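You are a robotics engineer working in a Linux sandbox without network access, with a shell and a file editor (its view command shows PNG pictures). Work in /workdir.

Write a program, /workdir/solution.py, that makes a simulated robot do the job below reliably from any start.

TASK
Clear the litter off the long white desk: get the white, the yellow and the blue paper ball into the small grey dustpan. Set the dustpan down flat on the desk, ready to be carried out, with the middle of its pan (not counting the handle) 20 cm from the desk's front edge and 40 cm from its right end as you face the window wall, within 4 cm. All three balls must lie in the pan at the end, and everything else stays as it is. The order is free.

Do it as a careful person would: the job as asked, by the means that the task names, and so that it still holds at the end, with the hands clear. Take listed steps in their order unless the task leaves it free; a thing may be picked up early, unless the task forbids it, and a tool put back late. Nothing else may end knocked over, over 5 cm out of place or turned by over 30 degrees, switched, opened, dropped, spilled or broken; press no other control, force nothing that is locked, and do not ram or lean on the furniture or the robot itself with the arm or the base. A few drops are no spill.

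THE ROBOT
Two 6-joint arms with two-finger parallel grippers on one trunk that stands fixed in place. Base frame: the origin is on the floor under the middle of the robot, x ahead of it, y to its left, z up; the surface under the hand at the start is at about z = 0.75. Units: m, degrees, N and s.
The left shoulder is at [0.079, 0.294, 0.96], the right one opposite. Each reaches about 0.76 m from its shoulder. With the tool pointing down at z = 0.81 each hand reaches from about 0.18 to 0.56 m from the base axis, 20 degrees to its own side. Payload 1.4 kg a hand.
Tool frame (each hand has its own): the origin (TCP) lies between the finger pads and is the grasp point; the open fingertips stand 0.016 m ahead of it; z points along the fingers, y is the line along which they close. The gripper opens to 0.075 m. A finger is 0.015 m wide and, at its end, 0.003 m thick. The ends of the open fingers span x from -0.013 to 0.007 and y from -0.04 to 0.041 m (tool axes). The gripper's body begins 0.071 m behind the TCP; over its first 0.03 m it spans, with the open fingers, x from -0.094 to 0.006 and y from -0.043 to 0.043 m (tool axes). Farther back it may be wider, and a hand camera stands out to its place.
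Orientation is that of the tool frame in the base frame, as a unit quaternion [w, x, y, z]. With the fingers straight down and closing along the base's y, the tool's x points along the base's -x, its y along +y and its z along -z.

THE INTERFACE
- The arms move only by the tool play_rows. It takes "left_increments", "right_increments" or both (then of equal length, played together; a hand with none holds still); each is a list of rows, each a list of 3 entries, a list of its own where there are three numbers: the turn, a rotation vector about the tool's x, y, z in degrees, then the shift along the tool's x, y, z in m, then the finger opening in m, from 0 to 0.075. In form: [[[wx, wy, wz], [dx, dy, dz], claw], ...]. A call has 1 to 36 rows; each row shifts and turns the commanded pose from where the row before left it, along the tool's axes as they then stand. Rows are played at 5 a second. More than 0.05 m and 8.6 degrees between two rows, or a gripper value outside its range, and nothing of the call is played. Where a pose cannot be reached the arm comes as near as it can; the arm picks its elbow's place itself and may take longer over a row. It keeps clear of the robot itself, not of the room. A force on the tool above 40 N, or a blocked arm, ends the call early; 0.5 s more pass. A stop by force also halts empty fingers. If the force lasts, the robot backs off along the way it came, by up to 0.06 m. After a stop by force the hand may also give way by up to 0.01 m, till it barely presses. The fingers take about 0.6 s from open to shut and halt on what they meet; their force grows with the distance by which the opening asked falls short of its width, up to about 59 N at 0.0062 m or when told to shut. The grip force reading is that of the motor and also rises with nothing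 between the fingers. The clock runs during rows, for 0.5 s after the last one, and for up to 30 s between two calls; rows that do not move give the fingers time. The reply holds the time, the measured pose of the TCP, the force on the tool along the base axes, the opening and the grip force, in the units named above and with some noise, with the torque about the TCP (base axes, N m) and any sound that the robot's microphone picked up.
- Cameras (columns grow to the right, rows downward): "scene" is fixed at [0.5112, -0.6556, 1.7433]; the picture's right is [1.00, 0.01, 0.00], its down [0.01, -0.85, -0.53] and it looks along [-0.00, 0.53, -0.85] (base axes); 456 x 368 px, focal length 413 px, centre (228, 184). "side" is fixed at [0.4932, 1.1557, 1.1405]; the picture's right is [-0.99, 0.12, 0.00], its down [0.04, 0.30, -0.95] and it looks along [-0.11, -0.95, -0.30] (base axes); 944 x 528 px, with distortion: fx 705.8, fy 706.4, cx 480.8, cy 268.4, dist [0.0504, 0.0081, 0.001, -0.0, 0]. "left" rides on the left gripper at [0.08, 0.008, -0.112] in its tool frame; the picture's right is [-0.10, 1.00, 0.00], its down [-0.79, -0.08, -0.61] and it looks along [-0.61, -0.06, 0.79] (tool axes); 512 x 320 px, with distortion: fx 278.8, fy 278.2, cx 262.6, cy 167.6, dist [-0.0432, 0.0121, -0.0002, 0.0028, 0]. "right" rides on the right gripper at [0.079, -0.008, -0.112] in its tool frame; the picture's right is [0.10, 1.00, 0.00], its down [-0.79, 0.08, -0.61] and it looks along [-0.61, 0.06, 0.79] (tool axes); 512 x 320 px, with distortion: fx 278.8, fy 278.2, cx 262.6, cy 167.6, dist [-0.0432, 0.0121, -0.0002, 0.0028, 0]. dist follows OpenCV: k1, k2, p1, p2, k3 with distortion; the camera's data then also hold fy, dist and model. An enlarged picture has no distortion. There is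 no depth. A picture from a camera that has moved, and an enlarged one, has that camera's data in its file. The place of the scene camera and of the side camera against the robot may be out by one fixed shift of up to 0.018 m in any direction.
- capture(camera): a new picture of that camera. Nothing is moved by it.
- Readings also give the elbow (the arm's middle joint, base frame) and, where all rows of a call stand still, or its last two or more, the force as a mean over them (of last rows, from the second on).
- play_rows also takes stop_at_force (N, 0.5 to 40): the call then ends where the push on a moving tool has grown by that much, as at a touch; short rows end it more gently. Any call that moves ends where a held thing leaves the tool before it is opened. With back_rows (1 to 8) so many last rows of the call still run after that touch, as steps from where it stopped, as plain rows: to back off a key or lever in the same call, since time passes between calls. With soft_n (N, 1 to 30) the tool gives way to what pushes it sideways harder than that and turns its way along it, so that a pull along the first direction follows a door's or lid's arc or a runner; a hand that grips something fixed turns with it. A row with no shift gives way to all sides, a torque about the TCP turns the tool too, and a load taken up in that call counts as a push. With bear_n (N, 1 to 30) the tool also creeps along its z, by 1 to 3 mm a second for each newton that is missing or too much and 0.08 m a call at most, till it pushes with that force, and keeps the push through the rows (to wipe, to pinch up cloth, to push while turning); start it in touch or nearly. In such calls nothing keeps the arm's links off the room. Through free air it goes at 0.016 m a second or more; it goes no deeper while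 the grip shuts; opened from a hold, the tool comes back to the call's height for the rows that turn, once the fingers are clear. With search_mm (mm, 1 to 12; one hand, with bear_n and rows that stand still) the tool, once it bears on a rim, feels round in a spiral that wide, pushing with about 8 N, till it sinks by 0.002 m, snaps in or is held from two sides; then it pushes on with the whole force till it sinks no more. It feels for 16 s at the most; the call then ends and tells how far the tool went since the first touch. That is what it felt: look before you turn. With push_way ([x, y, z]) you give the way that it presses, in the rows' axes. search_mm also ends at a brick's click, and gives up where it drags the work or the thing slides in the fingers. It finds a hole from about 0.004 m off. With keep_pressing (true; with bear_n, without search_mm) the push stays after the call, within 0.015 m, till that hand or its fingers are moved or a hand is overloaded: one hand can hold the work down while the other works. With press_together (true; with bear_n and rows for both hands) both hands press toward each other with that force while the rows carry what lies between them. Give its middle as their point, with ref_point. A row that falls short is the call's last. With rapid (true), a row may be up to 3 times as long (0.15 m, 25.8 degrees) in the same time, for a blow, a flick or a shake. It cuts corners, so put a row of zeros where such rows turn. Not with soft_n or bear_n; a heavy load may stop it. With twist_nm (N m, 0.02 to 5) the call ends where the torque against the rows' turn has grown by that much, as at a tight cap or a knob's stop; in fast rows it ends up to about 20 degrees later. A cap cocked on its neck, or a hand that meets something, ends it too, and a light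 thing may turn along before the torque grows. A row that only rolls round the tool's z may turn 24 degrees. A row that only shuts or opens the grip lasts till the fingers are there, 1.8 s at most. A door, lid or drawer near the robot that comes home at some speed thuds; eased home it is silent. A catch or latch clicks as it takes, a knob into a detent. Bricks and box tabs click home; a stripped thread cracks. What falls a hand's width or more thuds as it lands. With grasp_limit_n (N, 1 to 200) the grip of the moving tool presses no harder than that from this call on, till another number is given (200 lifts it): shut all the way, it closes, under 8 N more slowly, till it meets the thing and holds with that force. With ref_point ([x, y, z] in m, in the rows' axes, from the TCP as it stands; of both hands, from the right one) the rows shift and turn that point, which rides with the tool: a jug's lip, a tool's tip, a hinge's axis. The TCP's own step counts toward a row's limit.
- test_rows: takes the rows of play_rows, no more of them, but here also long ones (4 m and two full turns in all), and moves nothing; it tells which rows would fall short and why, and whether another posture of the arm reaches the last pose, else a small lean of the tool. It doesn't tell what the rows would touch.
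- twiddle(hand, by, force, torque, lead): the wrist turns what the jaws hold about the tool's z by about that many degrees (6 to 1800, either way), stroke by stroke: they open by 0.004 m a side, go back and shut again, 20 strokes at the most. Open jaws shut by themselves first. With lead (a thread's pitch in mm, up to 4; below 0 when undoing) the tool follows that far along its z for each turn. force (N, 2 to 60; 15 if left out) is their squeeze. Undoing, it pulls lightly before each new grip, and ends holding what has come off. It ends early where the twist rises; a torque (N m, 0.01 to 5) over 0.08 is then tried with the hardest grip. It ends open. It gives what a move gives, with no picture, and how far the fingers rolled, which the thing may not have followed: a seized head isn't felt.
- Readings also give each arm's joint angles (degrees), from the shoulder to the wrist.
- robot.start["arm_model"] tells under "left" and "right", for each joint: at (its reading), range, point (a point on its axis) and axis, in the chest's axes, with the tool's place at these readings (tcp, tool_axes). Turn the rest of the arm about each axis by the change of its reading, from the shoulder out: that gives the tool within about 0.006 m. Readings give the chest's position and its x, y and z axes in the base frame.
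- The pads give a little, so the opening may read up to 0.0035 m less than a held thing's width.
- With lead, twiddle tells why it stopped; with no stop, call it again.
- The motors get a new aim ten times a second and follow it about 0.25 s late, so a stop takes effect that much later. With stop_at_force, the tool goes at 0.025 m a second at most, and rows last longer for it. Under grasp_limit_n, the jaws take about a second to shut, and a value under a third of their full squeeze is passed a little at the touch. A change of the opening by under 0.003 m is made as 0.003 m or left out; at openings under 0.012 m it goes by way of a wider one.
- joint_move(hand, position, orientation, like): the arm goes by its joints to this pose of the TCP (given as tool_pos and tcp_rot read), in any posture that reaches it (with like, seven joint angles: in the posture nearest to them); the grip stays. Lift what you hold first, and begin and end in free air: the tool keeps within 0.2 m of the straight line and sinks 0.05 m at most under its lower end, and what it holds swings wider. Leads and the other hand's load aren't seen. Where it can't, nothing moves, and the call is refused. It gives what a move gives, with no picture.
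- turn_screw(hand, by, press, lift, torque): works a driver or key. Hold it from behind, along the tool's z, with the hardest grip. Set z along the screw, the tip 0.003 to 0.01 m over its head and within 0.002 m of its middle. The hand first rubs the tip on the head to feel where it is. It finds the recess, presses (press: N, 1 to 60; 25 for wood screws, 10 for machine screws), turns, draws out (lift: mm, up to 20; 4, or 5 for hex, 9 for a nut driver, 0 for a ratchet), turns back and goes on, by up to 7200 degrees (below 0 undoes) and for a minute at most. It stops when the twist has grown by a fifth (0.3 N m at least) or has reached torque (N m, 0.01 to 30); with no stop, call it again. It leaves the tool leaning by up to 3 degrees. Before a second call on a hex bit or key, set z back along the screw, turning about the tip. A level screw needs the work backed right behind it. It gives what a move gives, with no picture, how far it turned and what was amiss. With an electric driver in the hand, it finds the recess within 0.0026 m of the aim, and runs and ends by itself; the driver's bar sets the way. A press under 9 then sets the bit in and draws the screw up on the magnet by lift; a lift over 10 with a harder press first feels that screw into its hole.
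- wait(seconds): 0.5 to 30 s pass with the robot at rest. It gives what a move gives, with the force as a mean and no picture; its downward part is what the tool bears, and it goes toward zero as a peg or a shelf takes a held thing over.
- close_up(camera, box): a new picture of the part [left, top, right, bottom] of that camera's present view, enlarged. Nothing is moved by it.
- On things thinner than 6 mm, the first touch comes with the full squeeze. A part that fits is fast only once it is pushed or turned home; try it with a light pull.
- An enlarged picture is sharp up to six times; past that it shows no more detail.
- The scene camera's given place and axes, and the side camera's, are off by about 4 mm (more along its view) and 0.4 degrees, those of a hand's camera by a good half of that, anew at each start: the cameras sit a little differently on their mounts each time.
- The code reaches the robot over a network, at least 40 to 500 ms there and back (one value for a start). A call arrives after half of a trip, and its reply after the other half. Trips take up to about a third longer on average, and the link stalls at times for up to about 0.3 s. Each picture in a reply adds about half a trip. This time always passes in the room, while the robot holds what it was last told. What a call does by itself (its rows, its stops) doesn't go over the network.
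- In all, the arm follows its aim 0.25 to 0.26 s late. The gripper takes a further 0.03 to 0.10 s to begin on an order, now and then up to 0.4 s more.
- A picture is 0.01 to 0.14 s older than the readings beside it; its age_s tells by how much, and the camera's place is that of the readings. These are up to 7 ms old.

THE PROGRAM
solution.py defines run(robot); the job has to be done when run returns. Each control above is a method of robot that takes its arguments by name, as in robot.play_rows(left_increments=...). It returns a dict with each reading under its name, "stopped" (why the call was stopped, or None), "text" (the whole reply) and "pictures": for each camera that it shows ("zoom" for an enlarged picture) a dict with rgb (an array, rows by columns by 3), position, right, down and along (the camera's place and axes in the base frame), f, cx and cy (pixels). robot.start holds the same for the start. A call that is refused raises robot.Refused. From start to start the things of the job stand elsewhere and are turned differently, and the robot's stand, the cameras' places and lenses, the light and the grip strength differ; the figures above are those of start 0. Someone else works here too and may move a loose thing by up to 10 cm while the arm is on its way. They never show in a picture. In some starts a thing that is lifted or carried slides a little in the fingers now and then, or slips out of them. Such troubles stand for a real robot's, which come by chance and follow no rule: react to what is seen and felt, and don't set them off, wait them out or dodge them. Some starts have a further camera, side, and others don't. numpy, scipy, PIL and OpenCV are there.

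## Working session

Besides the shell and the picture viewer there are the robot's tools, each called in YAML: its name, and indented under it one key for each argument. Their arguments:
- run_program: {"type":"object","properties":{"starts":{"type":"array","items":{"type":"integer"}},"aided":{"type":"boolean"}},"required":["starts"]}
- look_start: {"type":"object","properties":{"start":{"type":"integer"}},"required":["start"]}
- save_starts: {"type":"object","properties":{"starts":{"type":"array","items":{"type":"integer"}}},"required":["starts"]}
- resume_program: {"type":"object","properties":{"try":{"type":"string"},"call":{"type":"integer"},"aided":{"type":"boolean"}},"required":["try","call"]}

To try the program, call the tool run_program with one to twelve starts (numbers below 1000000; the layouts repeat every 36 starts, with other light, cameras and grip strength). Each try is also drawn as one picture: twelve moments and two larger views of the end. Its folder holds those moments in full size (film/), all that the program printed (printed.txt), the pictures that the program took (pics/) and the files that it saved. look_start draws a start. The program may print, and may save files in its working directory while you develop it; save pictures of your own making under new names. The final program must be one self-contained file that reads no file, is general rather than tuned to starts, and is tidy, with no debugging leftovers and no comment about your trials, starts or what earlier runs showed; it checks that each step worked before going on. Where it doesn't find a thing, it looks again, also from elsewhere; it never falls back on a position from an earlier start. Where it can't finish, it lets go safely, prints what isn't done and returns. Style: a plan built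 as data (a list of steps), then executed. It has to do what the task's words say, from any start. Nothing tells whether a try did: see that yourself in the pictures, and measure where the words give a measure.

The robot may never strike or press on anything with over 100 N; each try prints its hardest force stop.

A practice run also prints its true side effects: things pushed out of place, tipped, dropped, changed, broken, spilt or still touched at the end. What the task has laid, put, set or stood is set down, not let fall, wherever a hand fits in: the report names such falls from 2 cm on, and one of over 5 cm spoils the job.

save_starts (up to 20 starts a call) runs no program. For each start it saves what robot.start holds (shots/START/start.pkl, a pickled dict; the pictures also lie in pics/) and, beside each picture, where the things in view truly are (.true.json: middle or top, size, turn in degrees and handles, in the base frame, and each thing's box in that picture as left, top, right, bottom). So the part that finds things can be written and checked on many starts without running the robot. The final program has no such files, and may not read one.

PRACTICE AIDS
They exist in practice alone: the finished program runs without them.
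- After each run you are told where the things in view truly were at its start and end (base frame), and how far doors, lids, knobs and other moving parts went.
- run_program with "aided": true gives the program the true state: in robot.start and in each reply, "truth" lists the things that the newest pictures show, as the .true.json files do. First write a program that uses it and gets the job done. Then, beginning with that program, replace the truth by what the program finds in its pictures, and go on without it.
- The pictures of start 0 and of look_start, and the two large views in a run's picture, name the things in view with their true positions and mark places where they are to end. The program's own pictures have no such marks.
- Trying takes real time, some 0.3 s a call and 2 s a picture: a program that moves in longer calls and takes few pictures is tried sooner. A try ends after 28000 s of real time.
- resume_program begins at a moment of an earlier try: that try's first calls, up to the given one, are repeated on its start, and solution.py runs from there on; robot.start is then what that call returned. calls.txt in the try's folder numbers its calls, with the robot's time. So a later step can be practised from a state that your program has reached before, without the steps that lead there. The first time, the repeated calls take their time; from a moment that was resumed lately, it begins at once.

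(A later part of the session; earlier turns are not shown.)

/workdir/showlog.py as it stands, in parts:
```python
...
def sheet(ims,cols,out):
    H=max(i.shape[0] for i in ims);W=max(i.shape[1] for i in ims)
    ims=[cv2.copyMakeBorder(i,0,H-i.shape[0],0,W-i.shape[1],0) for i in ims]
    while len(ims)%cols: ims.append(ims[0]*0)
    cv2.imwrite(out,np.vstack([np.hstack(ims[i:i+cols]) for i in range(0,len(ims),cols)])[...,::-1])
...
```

View /workdir/runs/018_start68/film.png

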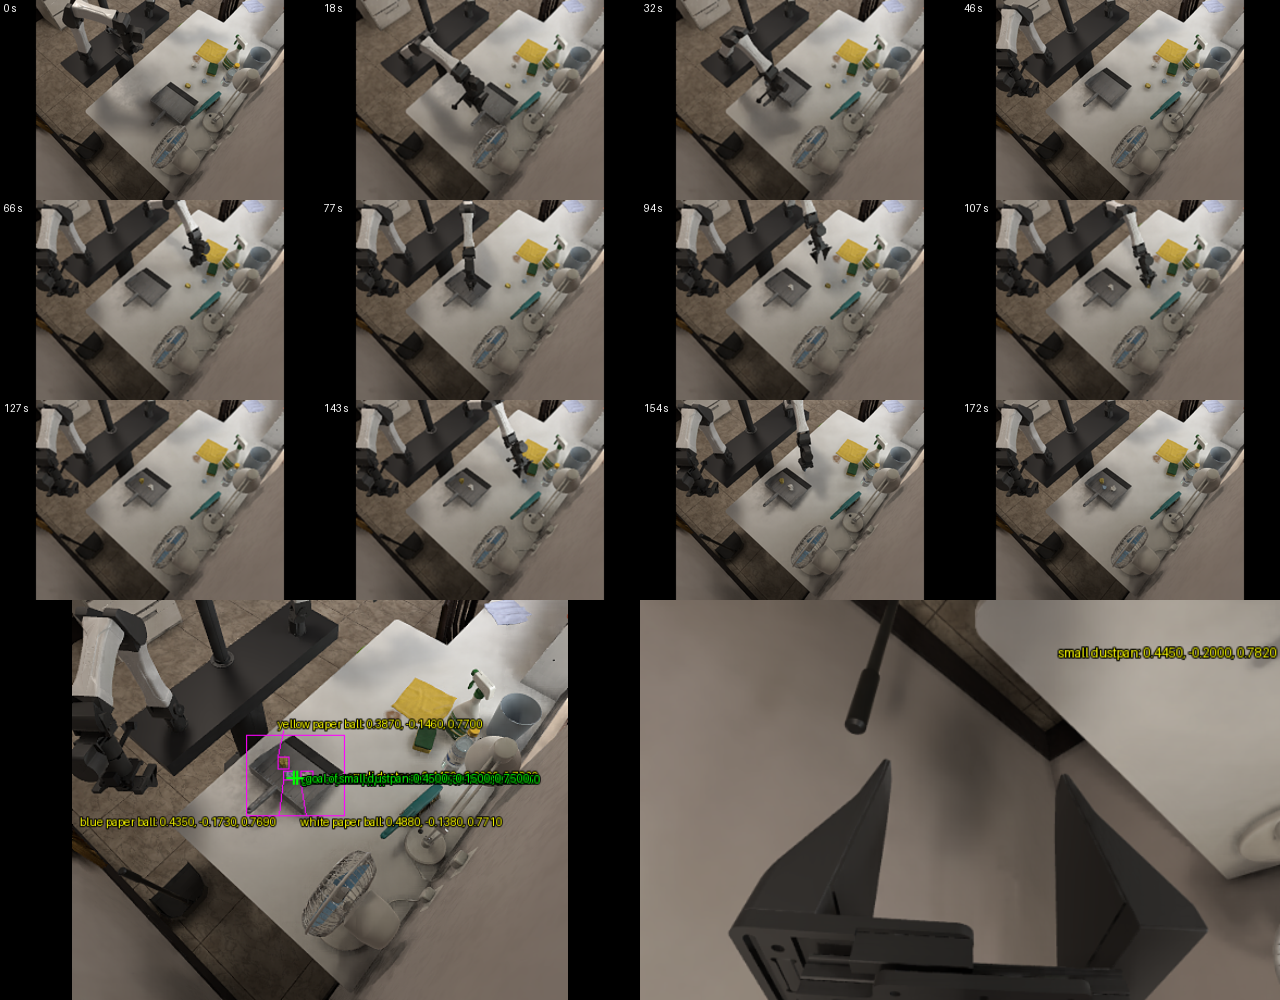

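run_program:
  starts: [108,109,110,111,112,113,114,115,116,117,118,119]

```text
start 108: the program ran to its end; ended at 171 s after 110 calls; force stops 0; side effects: none; picture: runs/019_start108/film.png
truly, at the start (base frame, m): white paper ball middle [0.48, 0.173, 0.766], turned 51.0 degrees; dustpan top [0.549, -0.102, 0.755], turned 6.0 degrees; yellow paper ball middle [0.611, 0.077, 0.766], turned -23.0 degrees; blue paper ball middle [0.628, 0.182, 0.766], turned 180.0 degrees; small dustpan middle [0.511, -0.106, 0.782], turned 6.0 degrees; long desk top top [0.57, 0.08, 0.75], turned -90.0 degrees; yellow dust cloth middle [0.565, 0.465, 0.751], its own corners [[0.461, 0.554, 0.751], [0.474, 0.367, 0.751], [0.66, 0.385, 0.758], [0.649, 0.569, 0.751]], 96% lying open; spray cleaner trigger middle [0.696, 0.427, 0.975], turned to -0.0 degrees (shut 0.0, open 20.0)
truly, at the end (base frame, m): white paper ball middle [0.449, -0.098, 0.77], turned 21.0 degrees; dustpan top [0.399, -0.1, 0.755], turned 90.0 degrees; yellow paper ball middle [0.335, -0.081, 0.77], turned -53.0 degrees; blue paper ball middle [0.388, -0.111, 0.769], turned 147.0 degrees; small dustpan middle [0.399, -0.138, 0.782], turned 90.0 degrees; long desk top top [0.57, 0.08, 0.75], turned -90.0 degrees; yellow dust cloth middle [0.565, 0.465, 0.751], its own corners [[0.461, 0.554, 0.751], [0.474, 0.367, 0.751], [0.66, 0.385, 0.758], [0.649, 0.569, 0.751]], 96% lying open
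truly, parts that move: spray cleaner trigger turns from 0 (shut) to 20 (open) degrees: -0 at the start, -0 to -0 on the way, -0 at the end; desk fan speed dial turns from 0 (shut) to 120 (open) degrees: 0 at the start, 0 to 0 on the way, 0 at the end; desk lamp switch slides from 0 (shut) to 2 (open) mm: -0 at the start, -0 to -0 on the way, -0 at the end; desk fan vanes turns from 0 (shut) to 180 (open) degrees: 0 at the start, 0 to 0 on the way, 0 at the end
Done.

start 109: the program ran to its end; ended at 176 s after 108 calls; force stops 0; side effects: none; picture: runs/019_start109/film.png
truly, at the start (base frame, m): white paper ball middle [0.474, 0.075, 0.766], turned -155.0 degrees; dustpan top [0.514, -0.251, 0.755], turned 106.0 degrees; yellow paper ball middle [0.658, 0.007, 0.766], turned 88.0 degrees; blue paper ball middle [0.526, 0.177, 0.766], turned -44.0 degrees; small dustpan middle [0.524, -0.288, 0.782], turned 106.0 degrees; long desk top top [0.57, -0.07, 0.75], turned -90.0 degrees; yellow dust cloth middle [0.565, 0.315, 0.751], its own corners [[0.461, 0.404, 0.751], [0.474, 0.217, 0.751], [0.66, 0.235, 0.758], [0.649, 0.419, 0.751]], 96% lying open; spray cleaner trigger middle [0.696, 0.277, 0.975], turned to -0.0 degrees (shut 0.0, open 20.0)
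truly, at the end (base frame, m): white paper ball middle [0.468, -0.243, 0.77], turned 137.0 degrees; dustpan top [0.401, -0.25, 0.755], turned 93.0 degrees; yellow paper ball middle [0.35, -0.224, 0.77], turned 67.0 degrees; blue paper ball middle [0.42, -0.274, 0.768], turned -101.0 degrees; small dustpan middle [0.403, -0.288, 0.782], turned 93.0 degrees; long desk top top [0.57, -0.07, 0.75], turned -90.0 degrees; yellow dust cloth middle [0.565, 0.315, 0.751], its own corners [[0.461, 0.404, 0.751], [0.474, 0.217, 0.751], [0.66, 0.235, 0.758], [0.649, 0.419, 0.751]], 96% lying open
truly, parts that move: spray cleaner trigger turns from 0 (shut) to 20 (open) degrees: -0 at the start, -0 to -0 on the way, -0 at the end; desk fan speed dial turns from 0 (shut) to 120 (open) degrees: 0 at the start, 0 to 0 on the way, 0 at the end; desk fan vanes turns from 0 (shut) to 180 (open) degrees: 0 at the start, 0 to 0 on the way, 0 at the end; blue chest top drawer slides from 0 (shut) to 280 (open) mm: 0 at the start, 0 to 0 on the way, 0 at the end
Done.

start 110: the program ran to its end; ended at 184 s after 116 calls; force stops 0; side effects: none; picture: runs/019_start110/film.png
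truly, at the start (base frame, m): white paper ball middle [0.44, 0.176, 0.766], turned -64.0 degrees; dustpan top [0.495, -0.048, 0.755], turned 91.0 degrees; yellow paper ball middle [0.547, 0.15, 0.766], turned -22.0 degrees; blue paper ball middle [0.549, 0.243, 0.766], turned -12.0 degrees; small dustpan middle [0.496, -0.086, 0.782], turned 91.0 degrees; long desk top top [0.57, 0.08, 0.75], turned -90.0 degrees; yellow dust cloth middle [0.565, 0.465, 0.751], its own corners [[0.461, 0.554, 0.751], [0.474, 0.367, 0.751], [0.66, 0.385, 0.758], [0.649, 0.569, 0.751]], 96% lying open
truly, at the end (base frame, m): white paper ball middle [0.452, -0.103, 0.77], turned -95.0 degrees; dustpan top [0.394, -0.109, 0.755], turned 91.0 degrees; yellow paper ball middle [0.336, -0.095, 0.77], turned -60.0 degrees; blue paper ball middle [0.388, -0.111, 0.77], turned -55.0 degrees; small dustpan middle [0.395, -0.147, 0.782], turned 91.0 degrees; long desk top top [0.57, 0.08, 0.75], turned -90.0 degrees; yellow dust cloth middle [0.565, 0.465, 0.751], its own corners [[0.461, 0.554, 0.751], [0.474, 0.367, 0.751], [0.66, 0.385, 0.758], [0.649, 0.569, 0.751]], 96% lying open
truly, parts that move: desk fan speed dial turns from 0 (shut) to 120 (open) degrees: 0 at the start, 0 to 0 on the way, 0 at the end; desk fan vanes turns from 0 (shut) to 180 (open) degrees: 0 at the start, 0 to 0 on the way, 0 at the end; desk lamp switch slides from 0 (shut) to 2 (open) mm: -0 at the start, -0 to -0 on the way, -0 at the end; spray cleaner trigger turns from 0 (shut) to 20 (open) degrees: -0 at the start, -0 to -0 on the way, -0 at the end
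Setback: the dustpan's handle is not where it was
Done.

start 111: the program ran to its end; ended at 190 s after 110 calls; force stops 0; side effects: none; picture: runs/019_start111/film.png
truly, at the start (base frame, m): white paper ball middle [0.561, 0.176, 0.766], turned 179.0 degrees; dustpan top [0.601, -0.102, 0.755], turned 10.0 degrees; yellow paper ball middle [0.645, 0.101, 0.766], turned -174.0 degrees; blue paper ball middle [0.591, 0.273, 0.766], turned 10.0 degrees; small dustpan middle [0.564, -0.109, 0.782], turned 10.0 degrees; long desk top top [0.62, 0.03, 0.75], turned -90.0 degrees
truly, at the end (base frame, m): white paper ball middle [0.508, -0.135, 0.77], turned 154.0 degrees; dustpan top [0.456, -0.146, 0.755], turned 90.0 degrees; yellow paper ball middle [0.396, -0.132, 0.77], turned 142.0 degrees; blue paper ball middle [0.449, -0.155, 0.769], turned -36.0 degrees; small dustpan middle [0.455, -0.184, 0.782], turned 90.0 degrees; long desk top top [0.62, 0.03, 0.75], turned -90.0 degrees
truly, parts that move: desk fan speed dial turns from 0 (shut) to 120 (open) degrees: 0 at the start, 0 to 0 on the way, 0 at the end; desk fan vanes turns from 0 (shut) to 180 (open) degrees: 0 at the start, 0 to 0 on the way, 0 at the end; spray cleaner trigger turns from 0 (shut) to 20 (open) degrees: -0 at the start, -0 to -0 on the way, -0 at the end
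Done.

start 112: the program ran to its end; ended at 165 s after 113 calls; force stops 0; side effects: none; picture: runs/019_start112/film.png
truly, at the start (base frame, m): white paper ball middle [0.448, 0.146, 0.766], turned -147.0 degrees; dustpan top [0.61, -0.092, 0.755], turned 90.0 degrees; yellow paper ball middle [0.539, 0.095, 0.766], turned -86.0 degrees; blue paper ball middle [0.527, 0.283, 0.766], turned -82.0 degrees; small dustpan middle [0.61, -0.13, 0.782], turned 90.0 degrees; long desk top top [0.57, 0.08, 0.75], turned -90.0 degrees; yellow dust cloth middle [0.565, 0.465, 0.751], its own corners [[0.461, 0.554, 0.751], [0.474, 0.367, 0.751], [0.66, 0.385, 0.758], [0.649, 0.569, 0.751]], 96% lying open; spray cleaner trigger middle [0.696, 0.428, 0.975], turned to -0.0 degrees (shut 0.0, open 20.0)
truly, at the end (base frame, m): white paper ball middle [0.454, -0.095, 0.774], turned 163.0 degrees; dustpan top [0.406, -0.114, 0.755], turned 89.0 degrees; yellow paper ball middle [0.347, -0.09, 0.77], turned -116.0 degrees; blue paper ball middle [0.396, -0.115, 0.77], turned -131.0 degrees; small dustpan middle [0.405, -0.152, 0.782], turned 89.0 degrees; long desk top top [0.57, 0.08, 0.75], turned -90.0 degrees; yellow dust cloth middle [0.565, 0.465, 0.751], its own corners [[0.461, 0.554, 0.751], [0.474, 0.367, 0.751], [0.66, 0.385, 0.758], [0.649, 0.569, 0.751]], 96% lying open
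truly, parts that move: spray cleaner trigger turns from 0 (shut) to 20 (open) degrees: -0 at the start, -0 to -0 on the way, -0 at the end; desk fan speed dial turns from 0 (shut) to 120 (open) degrees: 0 at the start, 0 to 0 on the way, 0 at the end; desk fan vanes turns from 0 (shut) to 180 (open) degrees: 0 at the start, 0 to 0 on the way, 0 at the end; desk lamp switch slides from 0 (shut) to 2 (open) mm: -0 at the start, -0 to -0 on the way, -0 at the end
Done.

start 113: the program ran to its end; ended at 192 s after 130 calls; force stops 0; side effects: none; picture: runs/019_start113/film.png
truly, at the start (base frame, m): white paper ball middle [0.432, 0.196, 0.766], turned -44.0 degrees; dustpan top [0.559, -0.146, 0.755], turned 84.0 degrees; yellow paper ball middle [0.545, 0.148, 0.766], turned -14.0 degrees; blue paper ball middle [0.522, 0.276, 0.766], turned -132.0 degrees; small dustpan middle [0.555, -0.184, 0.782], turned 84.0 degrees; long desk top top [0.57, 0.03, 0.75], turned -90.0 degrees; yellow dust cloth middle [0.565, 0.415, 0.751], its own corners [[0.461, 0.504, 0.751], [0.474, 0.317, 0.751], [0.66, 0.335, 0.758], [0.649, 0.519, 0.751]], 96% lying open; sponge middle [0.66, 0.26, 0.766]; spray cleaner trigger middle [0.696, 0.377, 0.975], turned to -0.0 degrees (shut 0.0, open 20.0); spray cleaner middle [0.73, 0.365, 0.885], turned -20.0 degrees; lid middle [0.79, 0.23, 0.96], turned -90.0 degrees
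truly, at the end (base frame, m): white paper ball middle [0.45, -0.176, 0.769], turned -44.0 degrees; dustpan top [0.397, -0.163, 0.755], turned 90.0 degrees; yellow paper ball middle [0.335, -0.155, 0.77], turned -46.0 degrees; blue paper ball middle [0.395, -0.203, 0.769], turned 152.0 degrees; small dustpan middle [0.397, -0.201, 0.782], turned 90.0 degrees; long desk top top [0.57, 0.03, 0.75], turned -90.0 degrees; yellow dust cloth middle [0.565, 0.415, 0.751], its own corners [[0.461, 0.504, 0.751], [0.474, 0.317, 0.751], [0.66, 0.335, 0.758], [0.649, 0.519, 0.751]], 96% lying open
truly, parts that move: spray cleaner trigger turns from 0 (shut) to 20 (open) degrees: -0 at the start, -0 to -0 on the way, -0 at the end; desk fan speed dial turns from 0 (shut) to 120 (open) degrees: 0 at the start, 0 to 0 on the way, 0 at the end; desk fan vanes turns from 0 (shut) to 180 (open) degrees: 0 at the start, 0 to 0 on the way, 0 at the end; desk lamp switch slides from 0 (shut) to 2 (open) mm: -0 at the start, -0 to -0 on the way, -0 at the end; blue chest top drawer slides from 0 (shut) to 280 (open) mm: 0 at the start, 0 to 0 on the way, 0 at the end
Setback: stopped in row 6 (left hand): the held thing left the tool; the commanded pose is now the measured one
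Done.

start 114: the program ran to its end; ended at 156 s after 105 calls; force stops 0; side effects: none; picture: runs/019_start114/film.png
truly, at the start (base frame, m): white paper ball middle [0.549, 0.049, 0.766], turned 116.0 degrees; dustpan top [0.552, -0.181, 0.755], turned 94.0 degrees; yellow paper ball middle [0.667, 0.023, 0.766], turned -116.0 degrees; blue paper ball middle [0.69, 0.101, 0.766], turned -65.0 degrees; small dustpan middle [0.555, -0.219, 0.782], turned 94.0 degrees; long desk top top [0.57, -0.02, 0.75], turned -90.0 degrees; yellow dust cloth middle [0.565, 0.365, 0.751], its own corners [[0.461, 0.454, 0.751], [0.474, 0.267, 0.751], [0.66, 0.285, 0.758], [0.649, 0.469, 0.751]], 96% lying open; spray cleaner trigger middle [0.696, 0.327, 0.975], turned to -0.0 degrees (shut 0.0, open 20.0)
truly, at the end (base frame, m): white paper ball middle [0.455, -0.209, 0.77], turned 94.0 degrees; dustpan top [0.396, -0.209, 0.755], turned 90.0 degrees; yellow paper ball middle [0.395, -0.213, 0.77], turned -156.0 degrees; blue paper ball middle [0.349, -0.189, 0.768], turned -119.0 degrees; small dustpan middle [0.396, -0.247, 0.782], turned 90.0 degrees; long desk top top [0.57, -0.02, 0.75], turned -90.0 degrees; yellow dust cloth middle [0.565, 0.365, 0.751], its own corners [[0.461, 0.454, 0.751], [0.474, 0.267, 0.751], [0.66, 0.285, 0.758], [0.649, 0.469, 0.751]], 96% lying open
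truly, parts that move: spray cleaner trigger turns from 0 (shut) to 20 (open) degrees: -0 at the start, -0 to -0 on the way, -0 at the end; desk fan speed dial turns from 0 (shut) to 120 (open) degrees: 0 at the start, 0 to 0 on the way, 0 at the end; desk fan vanes turns from 0 (shut) to 180 (open) degrees: 0 at the start, 0 to 0 on the way, 0 at the end; desk lamp switch slides from 0 (shut) to 2 (open) mm: -0 at the start, -0 to -0 on the way, -0 at the end; blue chest top drawer slides from 0 (shut) to 280 (open) mm: 0 at the start, 0 to 0 on the way, 0 at the end
Done.

start 115: the program ran to its end; ended at 239 s after 150 calls; force stops 0; side effects: none; picture: runs/019_start115/film.png
truly, at the start (base frame, m): white paper ball middle [0.473, 0.173, 0.766], turned -157.0 degrees; dustpan top [0.61, -0.142, 0.755], turned 90.0 degrees; yellow paper ball middle [0.578, 0.043, 0.766], turned 120.0 degrees; blue paper ball middle [0.643, 0.142, 0.766], turned 57.0 degrees; small dustpan middle [0.61, -0.18, 0.782], turned 90.0 degrees; long desk top top [0.57, 0.03, 0.75], turned -90.0 degrees; yellow dust cloth middle [0.565, 0.415, 0.751], its own corners [[0.461, 0.504, 0.751], [0.474, 0.317, 0.751], [0.66, 0.335, 0.758], [0.649, 0.519, 0.751]], 96% lying open; spray cleaner trigger middle [0.696, 0.377, 0.975], turned to -0.0 degrees (shut 0.0, open 20.0)
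truly, at the end (base frame, m): white paper ball middle [0.45, -0.152, 0.77], turned 164.0 degrees; dustpan top [0.399, -0.154, 0.755], turned 92.0 degrees; yellow paper ball middle [0.395, -0.165, 0.77], turned 96.0 degrees; blue paper ball middle [0.333, -0.131, 0.77], turned 12.0 degrees; small dustpan middle [0.401, -0.192, 0.782], turned 92.0 degrees; long desk top top [0.57, 0.03, 0.75], turned -90.0 degrees; yellow dust cloth middle [0.565, 0.415, 0.751], its own corners [[0.461, 0.504, 0.751], [0.474, 0.317, 0.751], [0.66, 0.335, 0.758], [0.649, 0.519, 0.751]], 96% lying open
truly, parts that move: spray cleaner trigger turns from 0 (shut) to 20 (open) degrees: -0 at the start, -0 to -0 on the way, -0 at the end; desk fan speed dial turns from 0 (shut) to 120 (open) degrees: 0 at the start, 0 to 0 on the way, 0 at the end; desk fan vanes turns from 0 (shut) to 180 (open) degrees: 0 at the start, 0 to 0 on the way, 0 at the end; desk lamp switch slides from 0 (shut) to 2 (open) mm: -0 at the start, -0 to -0 on the way, -0 at the end
Done.

start 116: the program ran to its end; ended at 179 s after 127 calls; force stops 0; side effects: none; picture: runs/019_start116/film.png
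truly, at the start (base frame, m): white paper ball middle [0.493, 0.208, 0.766], turned 148.0 degrees; dustpan top [0.61, -0.092, 0.755], turned 90.0 degrees; yellow paper ball middle [0.596, 0.089, 0.766], turned -83.0 degrees; blue paper ball middle [0.528, 0.285, 0.766], turned 130.0 degrees; small dustpan middle [0.61, -0.13, 0.782], turned 90.0 degrees; long desk top top [0.57, 0.08, 0.75], turned -90.0 degrees; sponge middle [0.66, 0.31, 0.766]; yellow dust cloth middle [0.565, 0.465, 0.751], its own corners [[0.461, 0.554, 0.751], [0.474, 0.367, 0.751], [0.66, 0.385, 0.758], [0.649, 0.569, 0.751]], 96% lying open; spray cleaner trigger middle [0.696, 0.427, 0.975], turned to -0.0 degrees (shut 0.0, open 20.0)
truly, at the end (base frame, m): white paper ball middle [0.465, -0.106, 0.77], turned -130.0 degrees; dustpan top [0.405, -0.101, 0.755], turned 89.0 degrees; yellow paper ball middle [0.346, -0.07, 0.77], turned -110.0 degrees; blue paper ball middle [0.403, -0.087, 0.77], turned 87.0 degrees; small dustpan middle [0.405, -0.139, 0.782], turned 89.0 degrees; long desk top top [0.57, 0.08, 0.75], turned -90.0 degrees; yellow dust cloth middle [0.565, 0.465, 0.751], its own corners [[0.461, 0.554, 0.751], [0.474, 0.367, 0.751], [0.66, 0.385, 0.758], [0.649, 0.569, 0.751]], 96% lying open
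truly, parts that move: spray cleaner trigger turns from 0 (shut) to 20 (open) degrees: -0 at the start, -0 to -0 on the way, -0 at the end; desk fan speed dial turns from 0 (shut) to 120 (open) degrees: 0 at the start, 0 to 0 on the way, 0 at the end; desk fan vanes turns from 0 (shut) to 180 (open) degrees: 0 at the start, 0 to 0 on the way, 0 at the end; desk lamp switch slides from 0 (shut) to 2 (open) mm: -0 at the start, -0 to -0 on the way, -0 at the end
Setback: the fingers missed the white ball
Done.

start 117: the program ran to its end; ended at 160 s after 113 calls; force stops 0; side effects: none; picture: runs/019_start117/film.png
truly, at the start (base frame, m): white paper ball middle [0.453, 0.176, 0.766], turned -33.0 degrees; dustpan top [0.495, -0.189, 0.755], turned 12.0 degrees; yellow paper ball middle [0.613, 0.113, 0.766], turned -61.0 degrees; blue paper ball middle [0.545, 0.133, 0.766], turned 97.0 degrees; small dustpan middle [0.458, -0.197, 0.782], turned 12.0 degrees; long desk top top [0.57, -0.02, 0.75], turned -90.0 degrees; yellow dust cloth middle [0.565, 0.365, 0.751], its own corners [[0.461, 0.454, 0.751], [0.474, 0.267, 0.751], [0.66, 0.285, 0.758], [0.649, 0.469, 0.751]], 96% lying open; spray cleaner trigger middle [0.696, 0.327, 0.975], turned to -0.0 degrees (shut 0.0, open 20.0)
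truly, at the end (base frame, m): white paper ball middle [0.457, -0.193, 0.771], turned -66.0 degrees; dustpan top [0.402, -0.21, 0.755], turned 90.0 degrees; yellow paper ball middle [0.365, -0.179, 0.77], turned -77.0 degrees; blue paper ball middle [0.401, -0.196, 0.768], turned 34.0 degrees; small dustpan middle [0.403, -0.247, 0.782], turned 90.0 degrees; long desk top top [0.57, -0.02, 0.75], turned -90.0 degrees; yellow dust cloth middle [0.565, 0.365, 0.751], its own corners [[0.461, 0.454, 0.751], [0.474, 0.267, 0.751], [0.66, 0.285, 0.758], [0.649, 0.469, 0.751]], 96% lying open
truly, parts that move: spray cleaner trigger turns from 0 (shut) to 20 (open) degrees: -0 at the start, -0 to -0 on the way, -0 at the end; desk fan speed dial turns from 0 (shut) to 120 (open) degrees: 0 at the start, 0 to 0 on the way, 0 at the end; desk fan vanes turns from 0 (shut) to 180 (open) degrees: 0 at the start, 0 to 0 on the way, 0 at the end; desk lamp switch slides from 0 (shut) to 2 (open) mm: -0 at the start, -0 to -0 on the way, -0 at the end
Done.

start 118: the program ran to its end; ended at 165 s after 110 calls; force stops 0; side effects: none; picture: runs/019_start118/film.png
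truly, at the start (base frame, m): white paper ball middle [0.496, 0.05, 0.766], turned -55.0 degrees; dustpan top [0.481, -0.232, 0.755], turned -8.0 degrees; yellow paper ball middle [0.644, 0.005, 0.766], turned -46.0 degrees; blue paper ball middle [0.562, 0.187, 0.766], turned -31.0 degrees; small dustpan middle [0.444, -0.227, 0.782], turned -8.0 degrees; long desk top top [0.57, -0.02, 0.75], turned -90.0 degrees; yellow dust cloth middle [0.565, 0.365, 0.751], its own corners [[0.461, 0.454, 0.751], [0.474, 0.267, 0.751], [0.66, 0.285, 0.758], [0.649, 0.469, 0.751]], 96% lying open; spray cleaner trigger middle [0.696, 0.327, 0.975], turned to -0.0 degrees (shut 0.0, open 20.0)
truly, at the end (base frame, m): white paper ball middle [0.447, -0.211, 0.769], turned -80.0 degrees; dustpan top [0.394, -0.202, 0.755], turned 91.0 degrees; yellow paper ball middle [0.328, -0.194, 0.77], turned -79.0 degrees; blue paper ball middle [0.386, -0.228, 0.769], turned -77.0 degrees; small dustpan middle [0.395, -0.24, 0.782], turned 91.0 degrees; long desk top top [0.57, -0.02, 0.75], turned -90.0 degrees; yellow dust cloth middle [0.565, 0.365, 0.751], its own corners [[0.461, 0.454, 0.751], [0.474, 0.267, 0.751], [0.66, 0.285, 0.758], [0.649, 0.469, 0.751]], 96% lying open
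truly, parts that move: spray cleaner trigger turns from 0 (shut) to 20 (open) degrees: -0 at the start, -0 to -0 on the way, -0 at the end; desk fan speed dial turns from 0 (shut) to 120 (open) degrees: 0 at the start, 0 to 0 on the way, 0 at the end; desk fan vanes turns from 0 (shut) to 180 (open) degrees: 0 at the start, 0 to 0 on the way, 0 at the end; desk lamp switch slides from 0 (shut) to 2 (open) mm: -0 at the start, -0 to -0 on the way, -0 at the end
Done.

start 119: the program ran to its end; ended at 154 s after 106 calls; force stops 0; side effects: none; picture: runs/019_start119/film.png
truly, at the start (base frame, m): white paper ball middle [0.463, 0.229, 0.766], turned -46.0 degrees; dustpan top [0.61, -0.142, 0.755], turned 90.0 degrees; yellow paper ball middle [0.552, 0.122, 0.766], turned 130.0 degrees; blue paper ball middle [0.647, 0.142, 0.766], turned -22.0 degrees; small dustpan middle [0.61, -0.18, 0.782], turned 90.0 degrees; long desk top top [0.57, 0.03, 0.75], turned -90.0 degrees; yellow dust cloth middle [0.565, 0.415, 0.751], its own corners [[0.461, 0.504, 0.751], [0.474, 0.317, 0.751], [0.66, 0.335, 0.758], [0.649, 0.519, 0.751]], 96% lying open; spray cleaner trigger middle [0.696, 0.377, 0.975], turned to -0.0 degrees (shut 0.0, open 20.0)
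truly, at the end (base frame, m): white paper ball middle [0.461, -0.161, 0.77], turned -90.0 degrees; dustpan top [0.394, -0.162, 0.755], turned 89.0 degrees; yellow paper ball middle [0.398, -0.172, 0.77], turned 97.0 degrees; blue paper ball middle [0.338, -0.141, 0.77], turned -65.0 degrees; small dustpan middle [0.394, -0.2, 0.782], turned 89.0 degrees; long desk top top [0.57, 0.03, 0.75], turned -90.0 degrees; yellow dust cloth middle [0.565, 0.415, 0.751], its own corners [[0.461, 0.504, 0.751], [0.474, 0.317, 0.751], [0.66, 0.335, 0.758], [0.649, 0.519, 0.751]], 96% lying open
truly, parts that move: spray cleaner trigger turns from 0 (shut) to 20 (open) degrees: -0 at the start, -0 to -0 on the way, -0 at the end; desk fan speed dial turns from 0 (shut) to 120 (open) degrees: 0 at the start, 0 to 0 on the way, 0 at the end; desk fan vanes turns from 0 (shut) to 180 (open) degrees: 0 at the start, 0 to 0 on the way, 0 at the end; desk lamp switch slides from 0 (shut) to 2 (open) mm: -0 at the start, -0 to -0 on the way, -0 at the end
Done.
```

```bash
cd /workdir && head -22 runs/019_start110/notes.txt | cut -c1-150; echo; grep -n -B12 -A8 "PRINT Setback" runs/019_start113/notes.txt | cut -c1-150; echo; grep -n -B9 -A7 "PRINT Setback" runs/019_start116/notes.txt | cut -c1-150; echo; grep -v "view\|settle\|corner" runs/019_start115/notes.txt | cut -c1-120
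```

```text
corner [ 200 -513  750] [-0.008  0.013] [0.78 0.43]
pan 0.91 [494 -58 750] 91.5
 seek white 0.96 [434 170 766]
 seek yellow 0.99 [545 144 766]
 seek blue 0.97 [549 238 766]
pan off [96 62  0]
== set the dustpan at its place
 handle 0.80 [ 2 16  0] -2.0 tilt 0
 handle 0.34 [  3 -10   0] -2.0 tilt 0
PRINT Setback: the dustpan's handle is not where it was
pan 0.94 [446 -84 750] 90.5
pan off [49 36  0]
== set the dustpan at its place
 handle 0.80 [ 2 15  0] -1.0 tilt 0
 handle 0.75 [ 0 16  0] 0.0 tilt 0
   settle [ 0  0 -1] [-2 -1 -6] [37. 90. 52.]
   settle [0 0 0] [-2 -1 -5] [41. 93. 46.]
 handle width 22 [-1  0 41]
   settle [-2  0  1] [2 0 6] [ 30. 110.  41.]
   down [1 0 0] 48
pan 0.95 [ 394 -104  750] 90.5
pan off [-3  1  0]

14-   down [ 3  3 -7] 39
15-pan 0.93 [ 390 -163  750] 89.5
16-pan off [-1  3  0]
17-== put the white ball into the dustpan
18- seek white 0.90 [424 199 766]
19-  view 0.98 [419 199 766] lean 0.2 miss 0.0 tilt 14 lag [ 0  1 -2] in hand [-12  -3 168]
20-  view 0.87 [419 204 767] lean 0.5 miss 0.0 tilt 14 lag [-1  1  3] in hand [15 75 96]
21-  view 0.97 [424 203 764] lean 1.1 miss 0.2 tilt 14 lag [0 0 2] in hand [ 4  2 99]
22-  view 1.00 [423 201 766] lean 0.9 miss 0.7 tilt 14 lag [ 0 -2  4] in hand [ 5 -2 56]
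23-   settle [1 0 1] [ 0  2 -4] [ 33. 111.  21.]
24-  view 0.83 [417 203 773] lean 0.3 miss 1.0 tilt 14 lag [ 2 -1  5] in hand [ 2  0 -1]
25- ball width 28
26:PRINT Setback: stopped in row 6 (left hand): the held thing left the tool; the commanded pose is now the measured one
27-   down [  2  -2 -24] 45
28-pan 0.93 [ 390 -163  750] 89.5
29-pan off [-1  3  0]
30-== put the white ball into the dustpan
31- seek white 0.93 [446 135 766]
32-  view 0.97 [438 136 765] lean 0.3 miss 0.0 tilt 14 lag [ 0  0 -2] in hand [ -8  -3 167]
33-  view 0.94 [439 143 770] lean 1.4 miss 0.1 tilt 14 lag [-2 -2  1] in hand [15 79 92]
34-  view 0.94 [441 140 771] lean 1.7 miss 0.1 tilt 14 lag [ 0 -2  1] in hand [ 6  4 91]

19-== put the white ball into the dustpan
20- seek white 0.88 [499 204 766]
21-  view 0.92 [500 200 766] lean -0.1 miss 0.0 tilt 14 lag [ 1  0 -1] in hand [-18  -5 169]
22-  view 0.88 [501 200 766] lean 0.1 miss 0.0 tilt 14 lag [-3 -1  2] in hand [ 7 75 96]
23-  view 0.89 [492 203 769] lean -2.0 miss 0.3 tilt 14 lag [-2 -1  2] in hand [ 8  3 93]
24-  view 0.89 [489 202 770] lean -2.6 miss 1.2 tilt 14 lag [ 0 -1  4] in hand [ 2  1 56]
25-   settle [ 2 -1  2] [ 0  1 -4] [44. 91. 31.]
26-  view 0.90 [489 201 768] lean -2.8 miss 1.3 tilt 15 lag [ 2 -2  6] in hand [-1  0 11]
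27- ball width 0
28:PRINT Setback: the fingers missed the white ball
29-pan 0.92 [ 408 -102  750] 88.5
30-pan off [3 3 0]
31-== put the white ball into the dustpan
32- seek white 0.92 [524 196 766]
33-  view 0.91 [528 192 766] lean -0.2 miss 0.0 tilt 14 lag [ 0  1 -2] in hand [-23  -6 168]
34-  view 0.92 [528 193 767] lean -0.2 miss 0.0 tilt 14 lag [-2 -1  4] in hand [11 74 97]
35-  view 0.90 [514 195 773] lean -2.9 miss 0.4 tilt 14 lag [-1 -1  3] in hand [14  3 89]

pan 0.91 [ 599 -142  750] 88.5
 seek white 0.95 [464 182 766]
 seek yellow 0.97 [566  44 766]
 seek blue 0.50 None
 seek blue 0.50 None
pan off [217  12   0]
== set the dustpan at its place
 handle 0.69 [20  6  0] 2.0 tilt 14
 handle 0.62 [17  9  0] 1.0 tilt 14
 handle width 24 [ 0  2 43]
   down [ 2  0 -8] 43
pan 0.91 [ 401 -143  750] 92.0
pan off [2 2 0]
== put the white ball into the dustpan
 seek white 0.97 [480 190 766]
 ball width 25
 pan at gate 0.70 [2 0 0] [0 3 3] offset [ -7 -17  -1]
   down [  3  -5 -22] 28
pan 0.91 [ 401 -144  750] 91.5
  in pan white 0.66 0.42 [  1 -54  20]
pan off [2 1 0]
== put the yellow ball into the dustpan
 seek yellow 0.98 [583  52 766]
 ball width 28
 pan at gate 0.70 [0 2 0] [ 3  3 -4] offset [ -7 -10   7]
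   down [  1  -1 -28] 34
   down [ 2 -4 -1] 33
pan 0.92 [ 401 -142  750] 91.5
  in pan white 0.66 0.46 [ -1 -54  20]
  in pan yellow 0.95 0.50 [-12   5  20]
pan off [2 3 0]
== put the blue ball into the dustpan
 seek blue 0.50 None
 seek blue 0.50 None
 seek blue 0.77 [645 115 766]
 ball width 29
 pan at gate 0.63 [0 0 0] [ 1 -1 -3] offset [-2 28  5]
   down [  2  -4 -23] 32
pan 0.92 [ 401 -142  750] 92.0
  in pan white 0.67 0.59 [ -4 -54  20]
  in pan yellow 0.95 0.50 [-11   5  20]
pan off [2 3 0]
== put the blue ball into the dustpan
 seek blue 0.50 None
 seek blue 0.50 None
 seek blue 0.50 None
 seek blue 0.50 None
 seek blue 0.50 None
 seek blue 0.99 [351 -77 766]
 ball width 26
 pan at gate 0.73 [2 0 0] [ 1 -2  3] offset [-16  -4   5]
   down [  4   2 -11] 43
pan 0.92 [ 401 -142  750] 92.0
  in pan white 0.67 0.46 [ -1 -54  20]
  in pan yellow 0.91 0.50 [-11   5  20]
  in pan blue 0.99 0.44 [25 67 20]
pan off [2 3 0]
pan off [2 3 0]
PRINT Done.
```

```bash
cd /workdir && ls runs/019_start115/pics | head -80 | tr '\n' ' '; cat showlog.py | head -40
```

```text
000_left.json 000_left.png 000_right.json 000_right.png 000_scene.json 000_scene.png 000_side.json 000_side.png 008_scene.json 008_scene.png 009_zoom.json 009_zoom.png 010_zoom.json 010_zoom.png 011_zoom.json 011_zoom.png 015_right.json 015_right.png 017_right.json 017_right.png 033_scene.json 033_scene.png 034_zoom.json 034_zoom.png 035_zoom.json 035_zoom.png 038_left.json 038_left.png 040_left.json 040_left.png 043_left.json 043_left.png 045_left.json 045_left.png 048_left.json 048_left.png 049_left.json 049_left.png 054_scene.json 054_scene.png 058_left.json 058_left.png 065_scene.json 065_scene.png 066_zoom.json 066_zoom.png 067_zoom.json 067_zoom.png 070_left.json 070_left.png 072_left.json 072_left.png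 075_left.json 075_left.png 077_left.json 077_left.png 079_left.json 079_left.png 080_left.json 080_left.png 086_scene.json 086_scene.png 092_left.json 092_left.png 099_scene.json 099_scene.png 100_zoom.json 100_zoom.png 101_zoom.json 101_zoom.png 102_zoom.json 102_zoom.png 104_left.json 104_left.png 107_left.json 107_left.png 109_left.json 109_left.png 112_left.json 112_left.png import pickle,sys,cv2,numpy as np,re
def sheet(ims,cols,out):
    H=max(i.shape[0] for i in ims);W=max(i.shape[1] for i in ims)
    ims=[cv2.copyMakeBorder(i,0,H-i.shape[0],0,W-i.shape[1],0) for i in ims]
    while len(ims)%cols: ims.append(ims[0]*0)
    cv2.imwrite(out,np.vstack([np.hstack(ims[i:i+cols]) for i in range(0,len(ims),cols)])[...,::-1])
if __name__=='__main__':
    pat,cols,sc=sys.argv[1],int(sys.argv[2]),float(sys.argv[3]);ims=[]
    for run in sys.argv[4:]:
        for e in pickle.load(open(f'{run}/log.pkl','rb')):
            if re.search(pat,e['tag']):
                im=e['pic']['rgb']; k=sc*512/max(512,im.shape[1]); im=cv2.resize(im,None,fx=k,fy=k,interpolation=cv2.INTER_AREA); cv2.putText(im,run.split('start')[-1]+' '+e['tag'],(3,12),0,0.45,(255,0,0),1); ims.append(im)
    sheet(ims,cols,'/tmp/a.png')
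```

```bash
cd /workdir && ls runs/019_start115/pics | grep png | tail -32 | tr '\n' ' '; cat > pics.py <<'EOF'
import sys,cv2,glob,numpy as np
from showlog import sheet
run=sys.argv[1]; ims=[]
for n in sys.argv[3:]:
    f=glob.glob(f'{run}/pics/{int(n):03d}_*.png')[0]
    im=cv2.imread(f)[...,::-1].copy(); k=420/im.shape[1]; im=cv2.resize(im,None,fx=k,fy=k,interpolation=cv2.INTER_AREA)
    cv2.putText(im,f.split('/')[-1],(3,12),0,0.45,(255,0,0),1); ims.append(im)
sheet(ims,int(sys.argv[2]),'/tmp/a.png')
EOF
python pics.py runs/019_start115 3 8 10 101 104 $(ls runs/019_start115/pics | grep zoom.png | tail -4 | cut -c1-3 | sed 's/^0*//' | tr '\n' ' ')
```

```text
092_left.png 099_scene.png 100_zoom.png 101_zoom.png 102_zoom.png 104_left.png 107_left.png 109_left.png 112_left.png 114_left.png 116_left.png 117_left.png 122_scene.png 126_left.png 133_scene.png 134_zoom.png 135_zoom.png 136_zoom.png 138_left.png 141_left.png 143_left.png 149_right.png 151_right.png 153_right.png 155_right.png 157_right.png 160_right.png 161_right.png 165_scene.png 169_right.png 176_scene.png 177_zoom.png 
```

View /tmp/a.png

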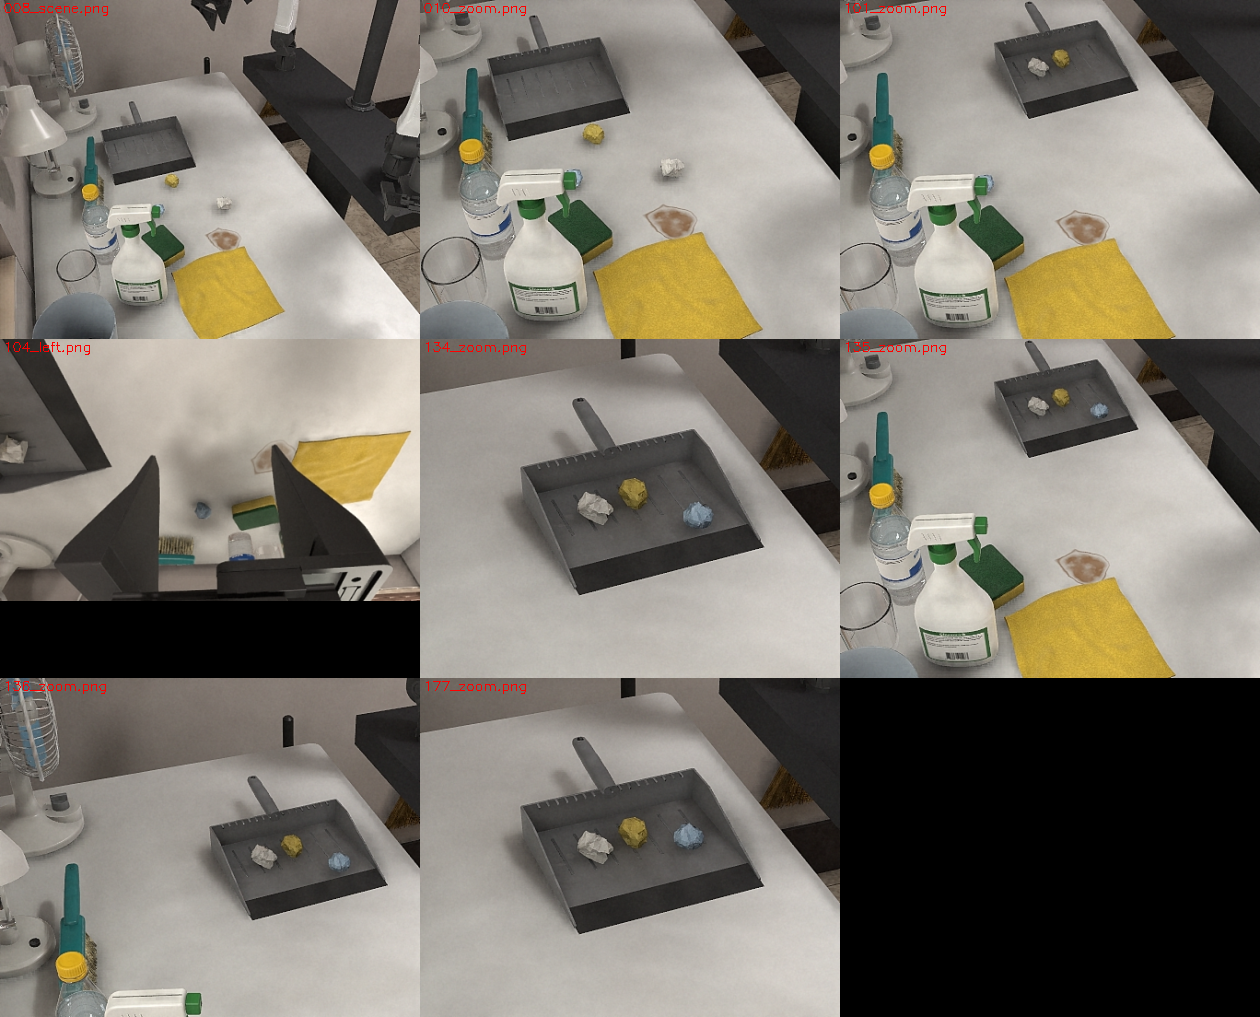

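```bash
cd /workdir && for d in runs/017_* runs/018_* runs/019_*; do echo -n "$d: "; grep -o "offset.*" $d/notes.txt | sed 's/offset//' | tr '\n' ' '; echo; done; grep -h "pan at gate" runs/01[789]_*/notes.txt | awk '{print $4}' | sort -n | head -12 | tr '\n' ' '; echo; grep -h "in pan" runs/01[789]_*/notes.txt | awk '{print $3,$4,$5}' | sort -k2 -n | head -8; grep -h "in pan white" runs/01[789]_*/notes.txt | awk '{print $5}' | sort -n | head -5
```

```text
runs/017_start1:  [  3 -11   1]  [ 2 -5  5]  [ 0 -4 12] 
runs/017_start10:  [-3  0 -3]  [-7 -3 -1]  [-5  4 -6] 
runs/017_start15:  [ 8 -5 -4]  [12 -7 -9]  [ 7 -1 -3] 
runs/017_start19:  [  6 -11   0]  [ 6 -9  4]  [  7 -11   3] 
runs/017_start28:  [ -6 -17  -5]  [ -8 -20   8]  [ -5 -22  13] 
runs/017_start30:  [-12   2  11]  [-6  0  4]  [-2  7 -2] 
runs/017_start32:  [-11   4   4]  [ 11   4 -14]  [  5   5 -15] 
runs/017_start34:  [ 5  9 -7]  [ 7  5 -6]  [ 9  4 -4] 
runs/018_start37:  [ 1 -9 -4]  [ 1 -2  0]  [ 1 10  5] 
runs/018_start41:  [-1  3 -6]  [-2  5 -2]  [-2  7  1] 
runs/018_start42:  [  4 -15   7]  [ 0 -5 16]  [-2 -8 20] 
runs/018_start64:  [ -4 -15   3]  [  3 -15   8]  [ -4 -16  15] 
runs/018_start68:  [  5   2 -13]  [ 14   6 -15]  [  9   9 -15] 
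runs/018_start70:  [ -5 -10  -1]  [-3 -8 -3]  [-6 -6 -1] 
runs/019_start108:  [-5  6  2]  [-1 12  0]  [-4 13  1] 
runs/019_start109:  [  0 -12  -3]  [-3 -4  0]  [-3 -8 12] 
runs/019_start110:  [ 5 -9 -3]  [ 4 -6 -4]  [ 0 -5  3] 
runs/019_start111:  [  9 -13 -14]  [ 4 -9 -6]  [ 1 -9 -7] 
runs/019_start112:  [-6  1  1]  [-6  0 -3]  [-2 -3  0] 
runs/019_start113:  [-8  5  6]  [-3 -1  5]  [-5  6  8] 
runs/019_start114:  [ -6 -18   8]  [-7 -9 21]  [-5 -5 16] 
runs/019_start115:  [ -7 -17  -1]  [ -7 -10   7]  [-2 28  5]  [-16  -4   5] 
runs/019_start116:  [-14  -2   9]  [ 0  6 -3]  [3 0 4] 
runs/019_start117:  [  1 -17  -4]  [-32  11   8]  [  2 -16   4] 
runs/019_start118:  [ 3 -6 -5]  [ 0 -5 -4]  [ 3  2 -6] 
runs/019_start119:  [  0 -17  -2]  [ -4 -15   7]  [ -6 -15  10] 
0.39 0.41 0.41 0.44 0.45 0.45 0.46 0.46 0.47 0.47 0.48 0.48 
blue 0.47 -0.19
blue 0.47 -0.40
blue 0.49 -0.18
blue 0.50 -0.41
white 0.51 0.31
white 0.52 0.18
white 0.53 0.38
white 0.54 0.29
0.18
0.22
0.23
0.23
0.26
```

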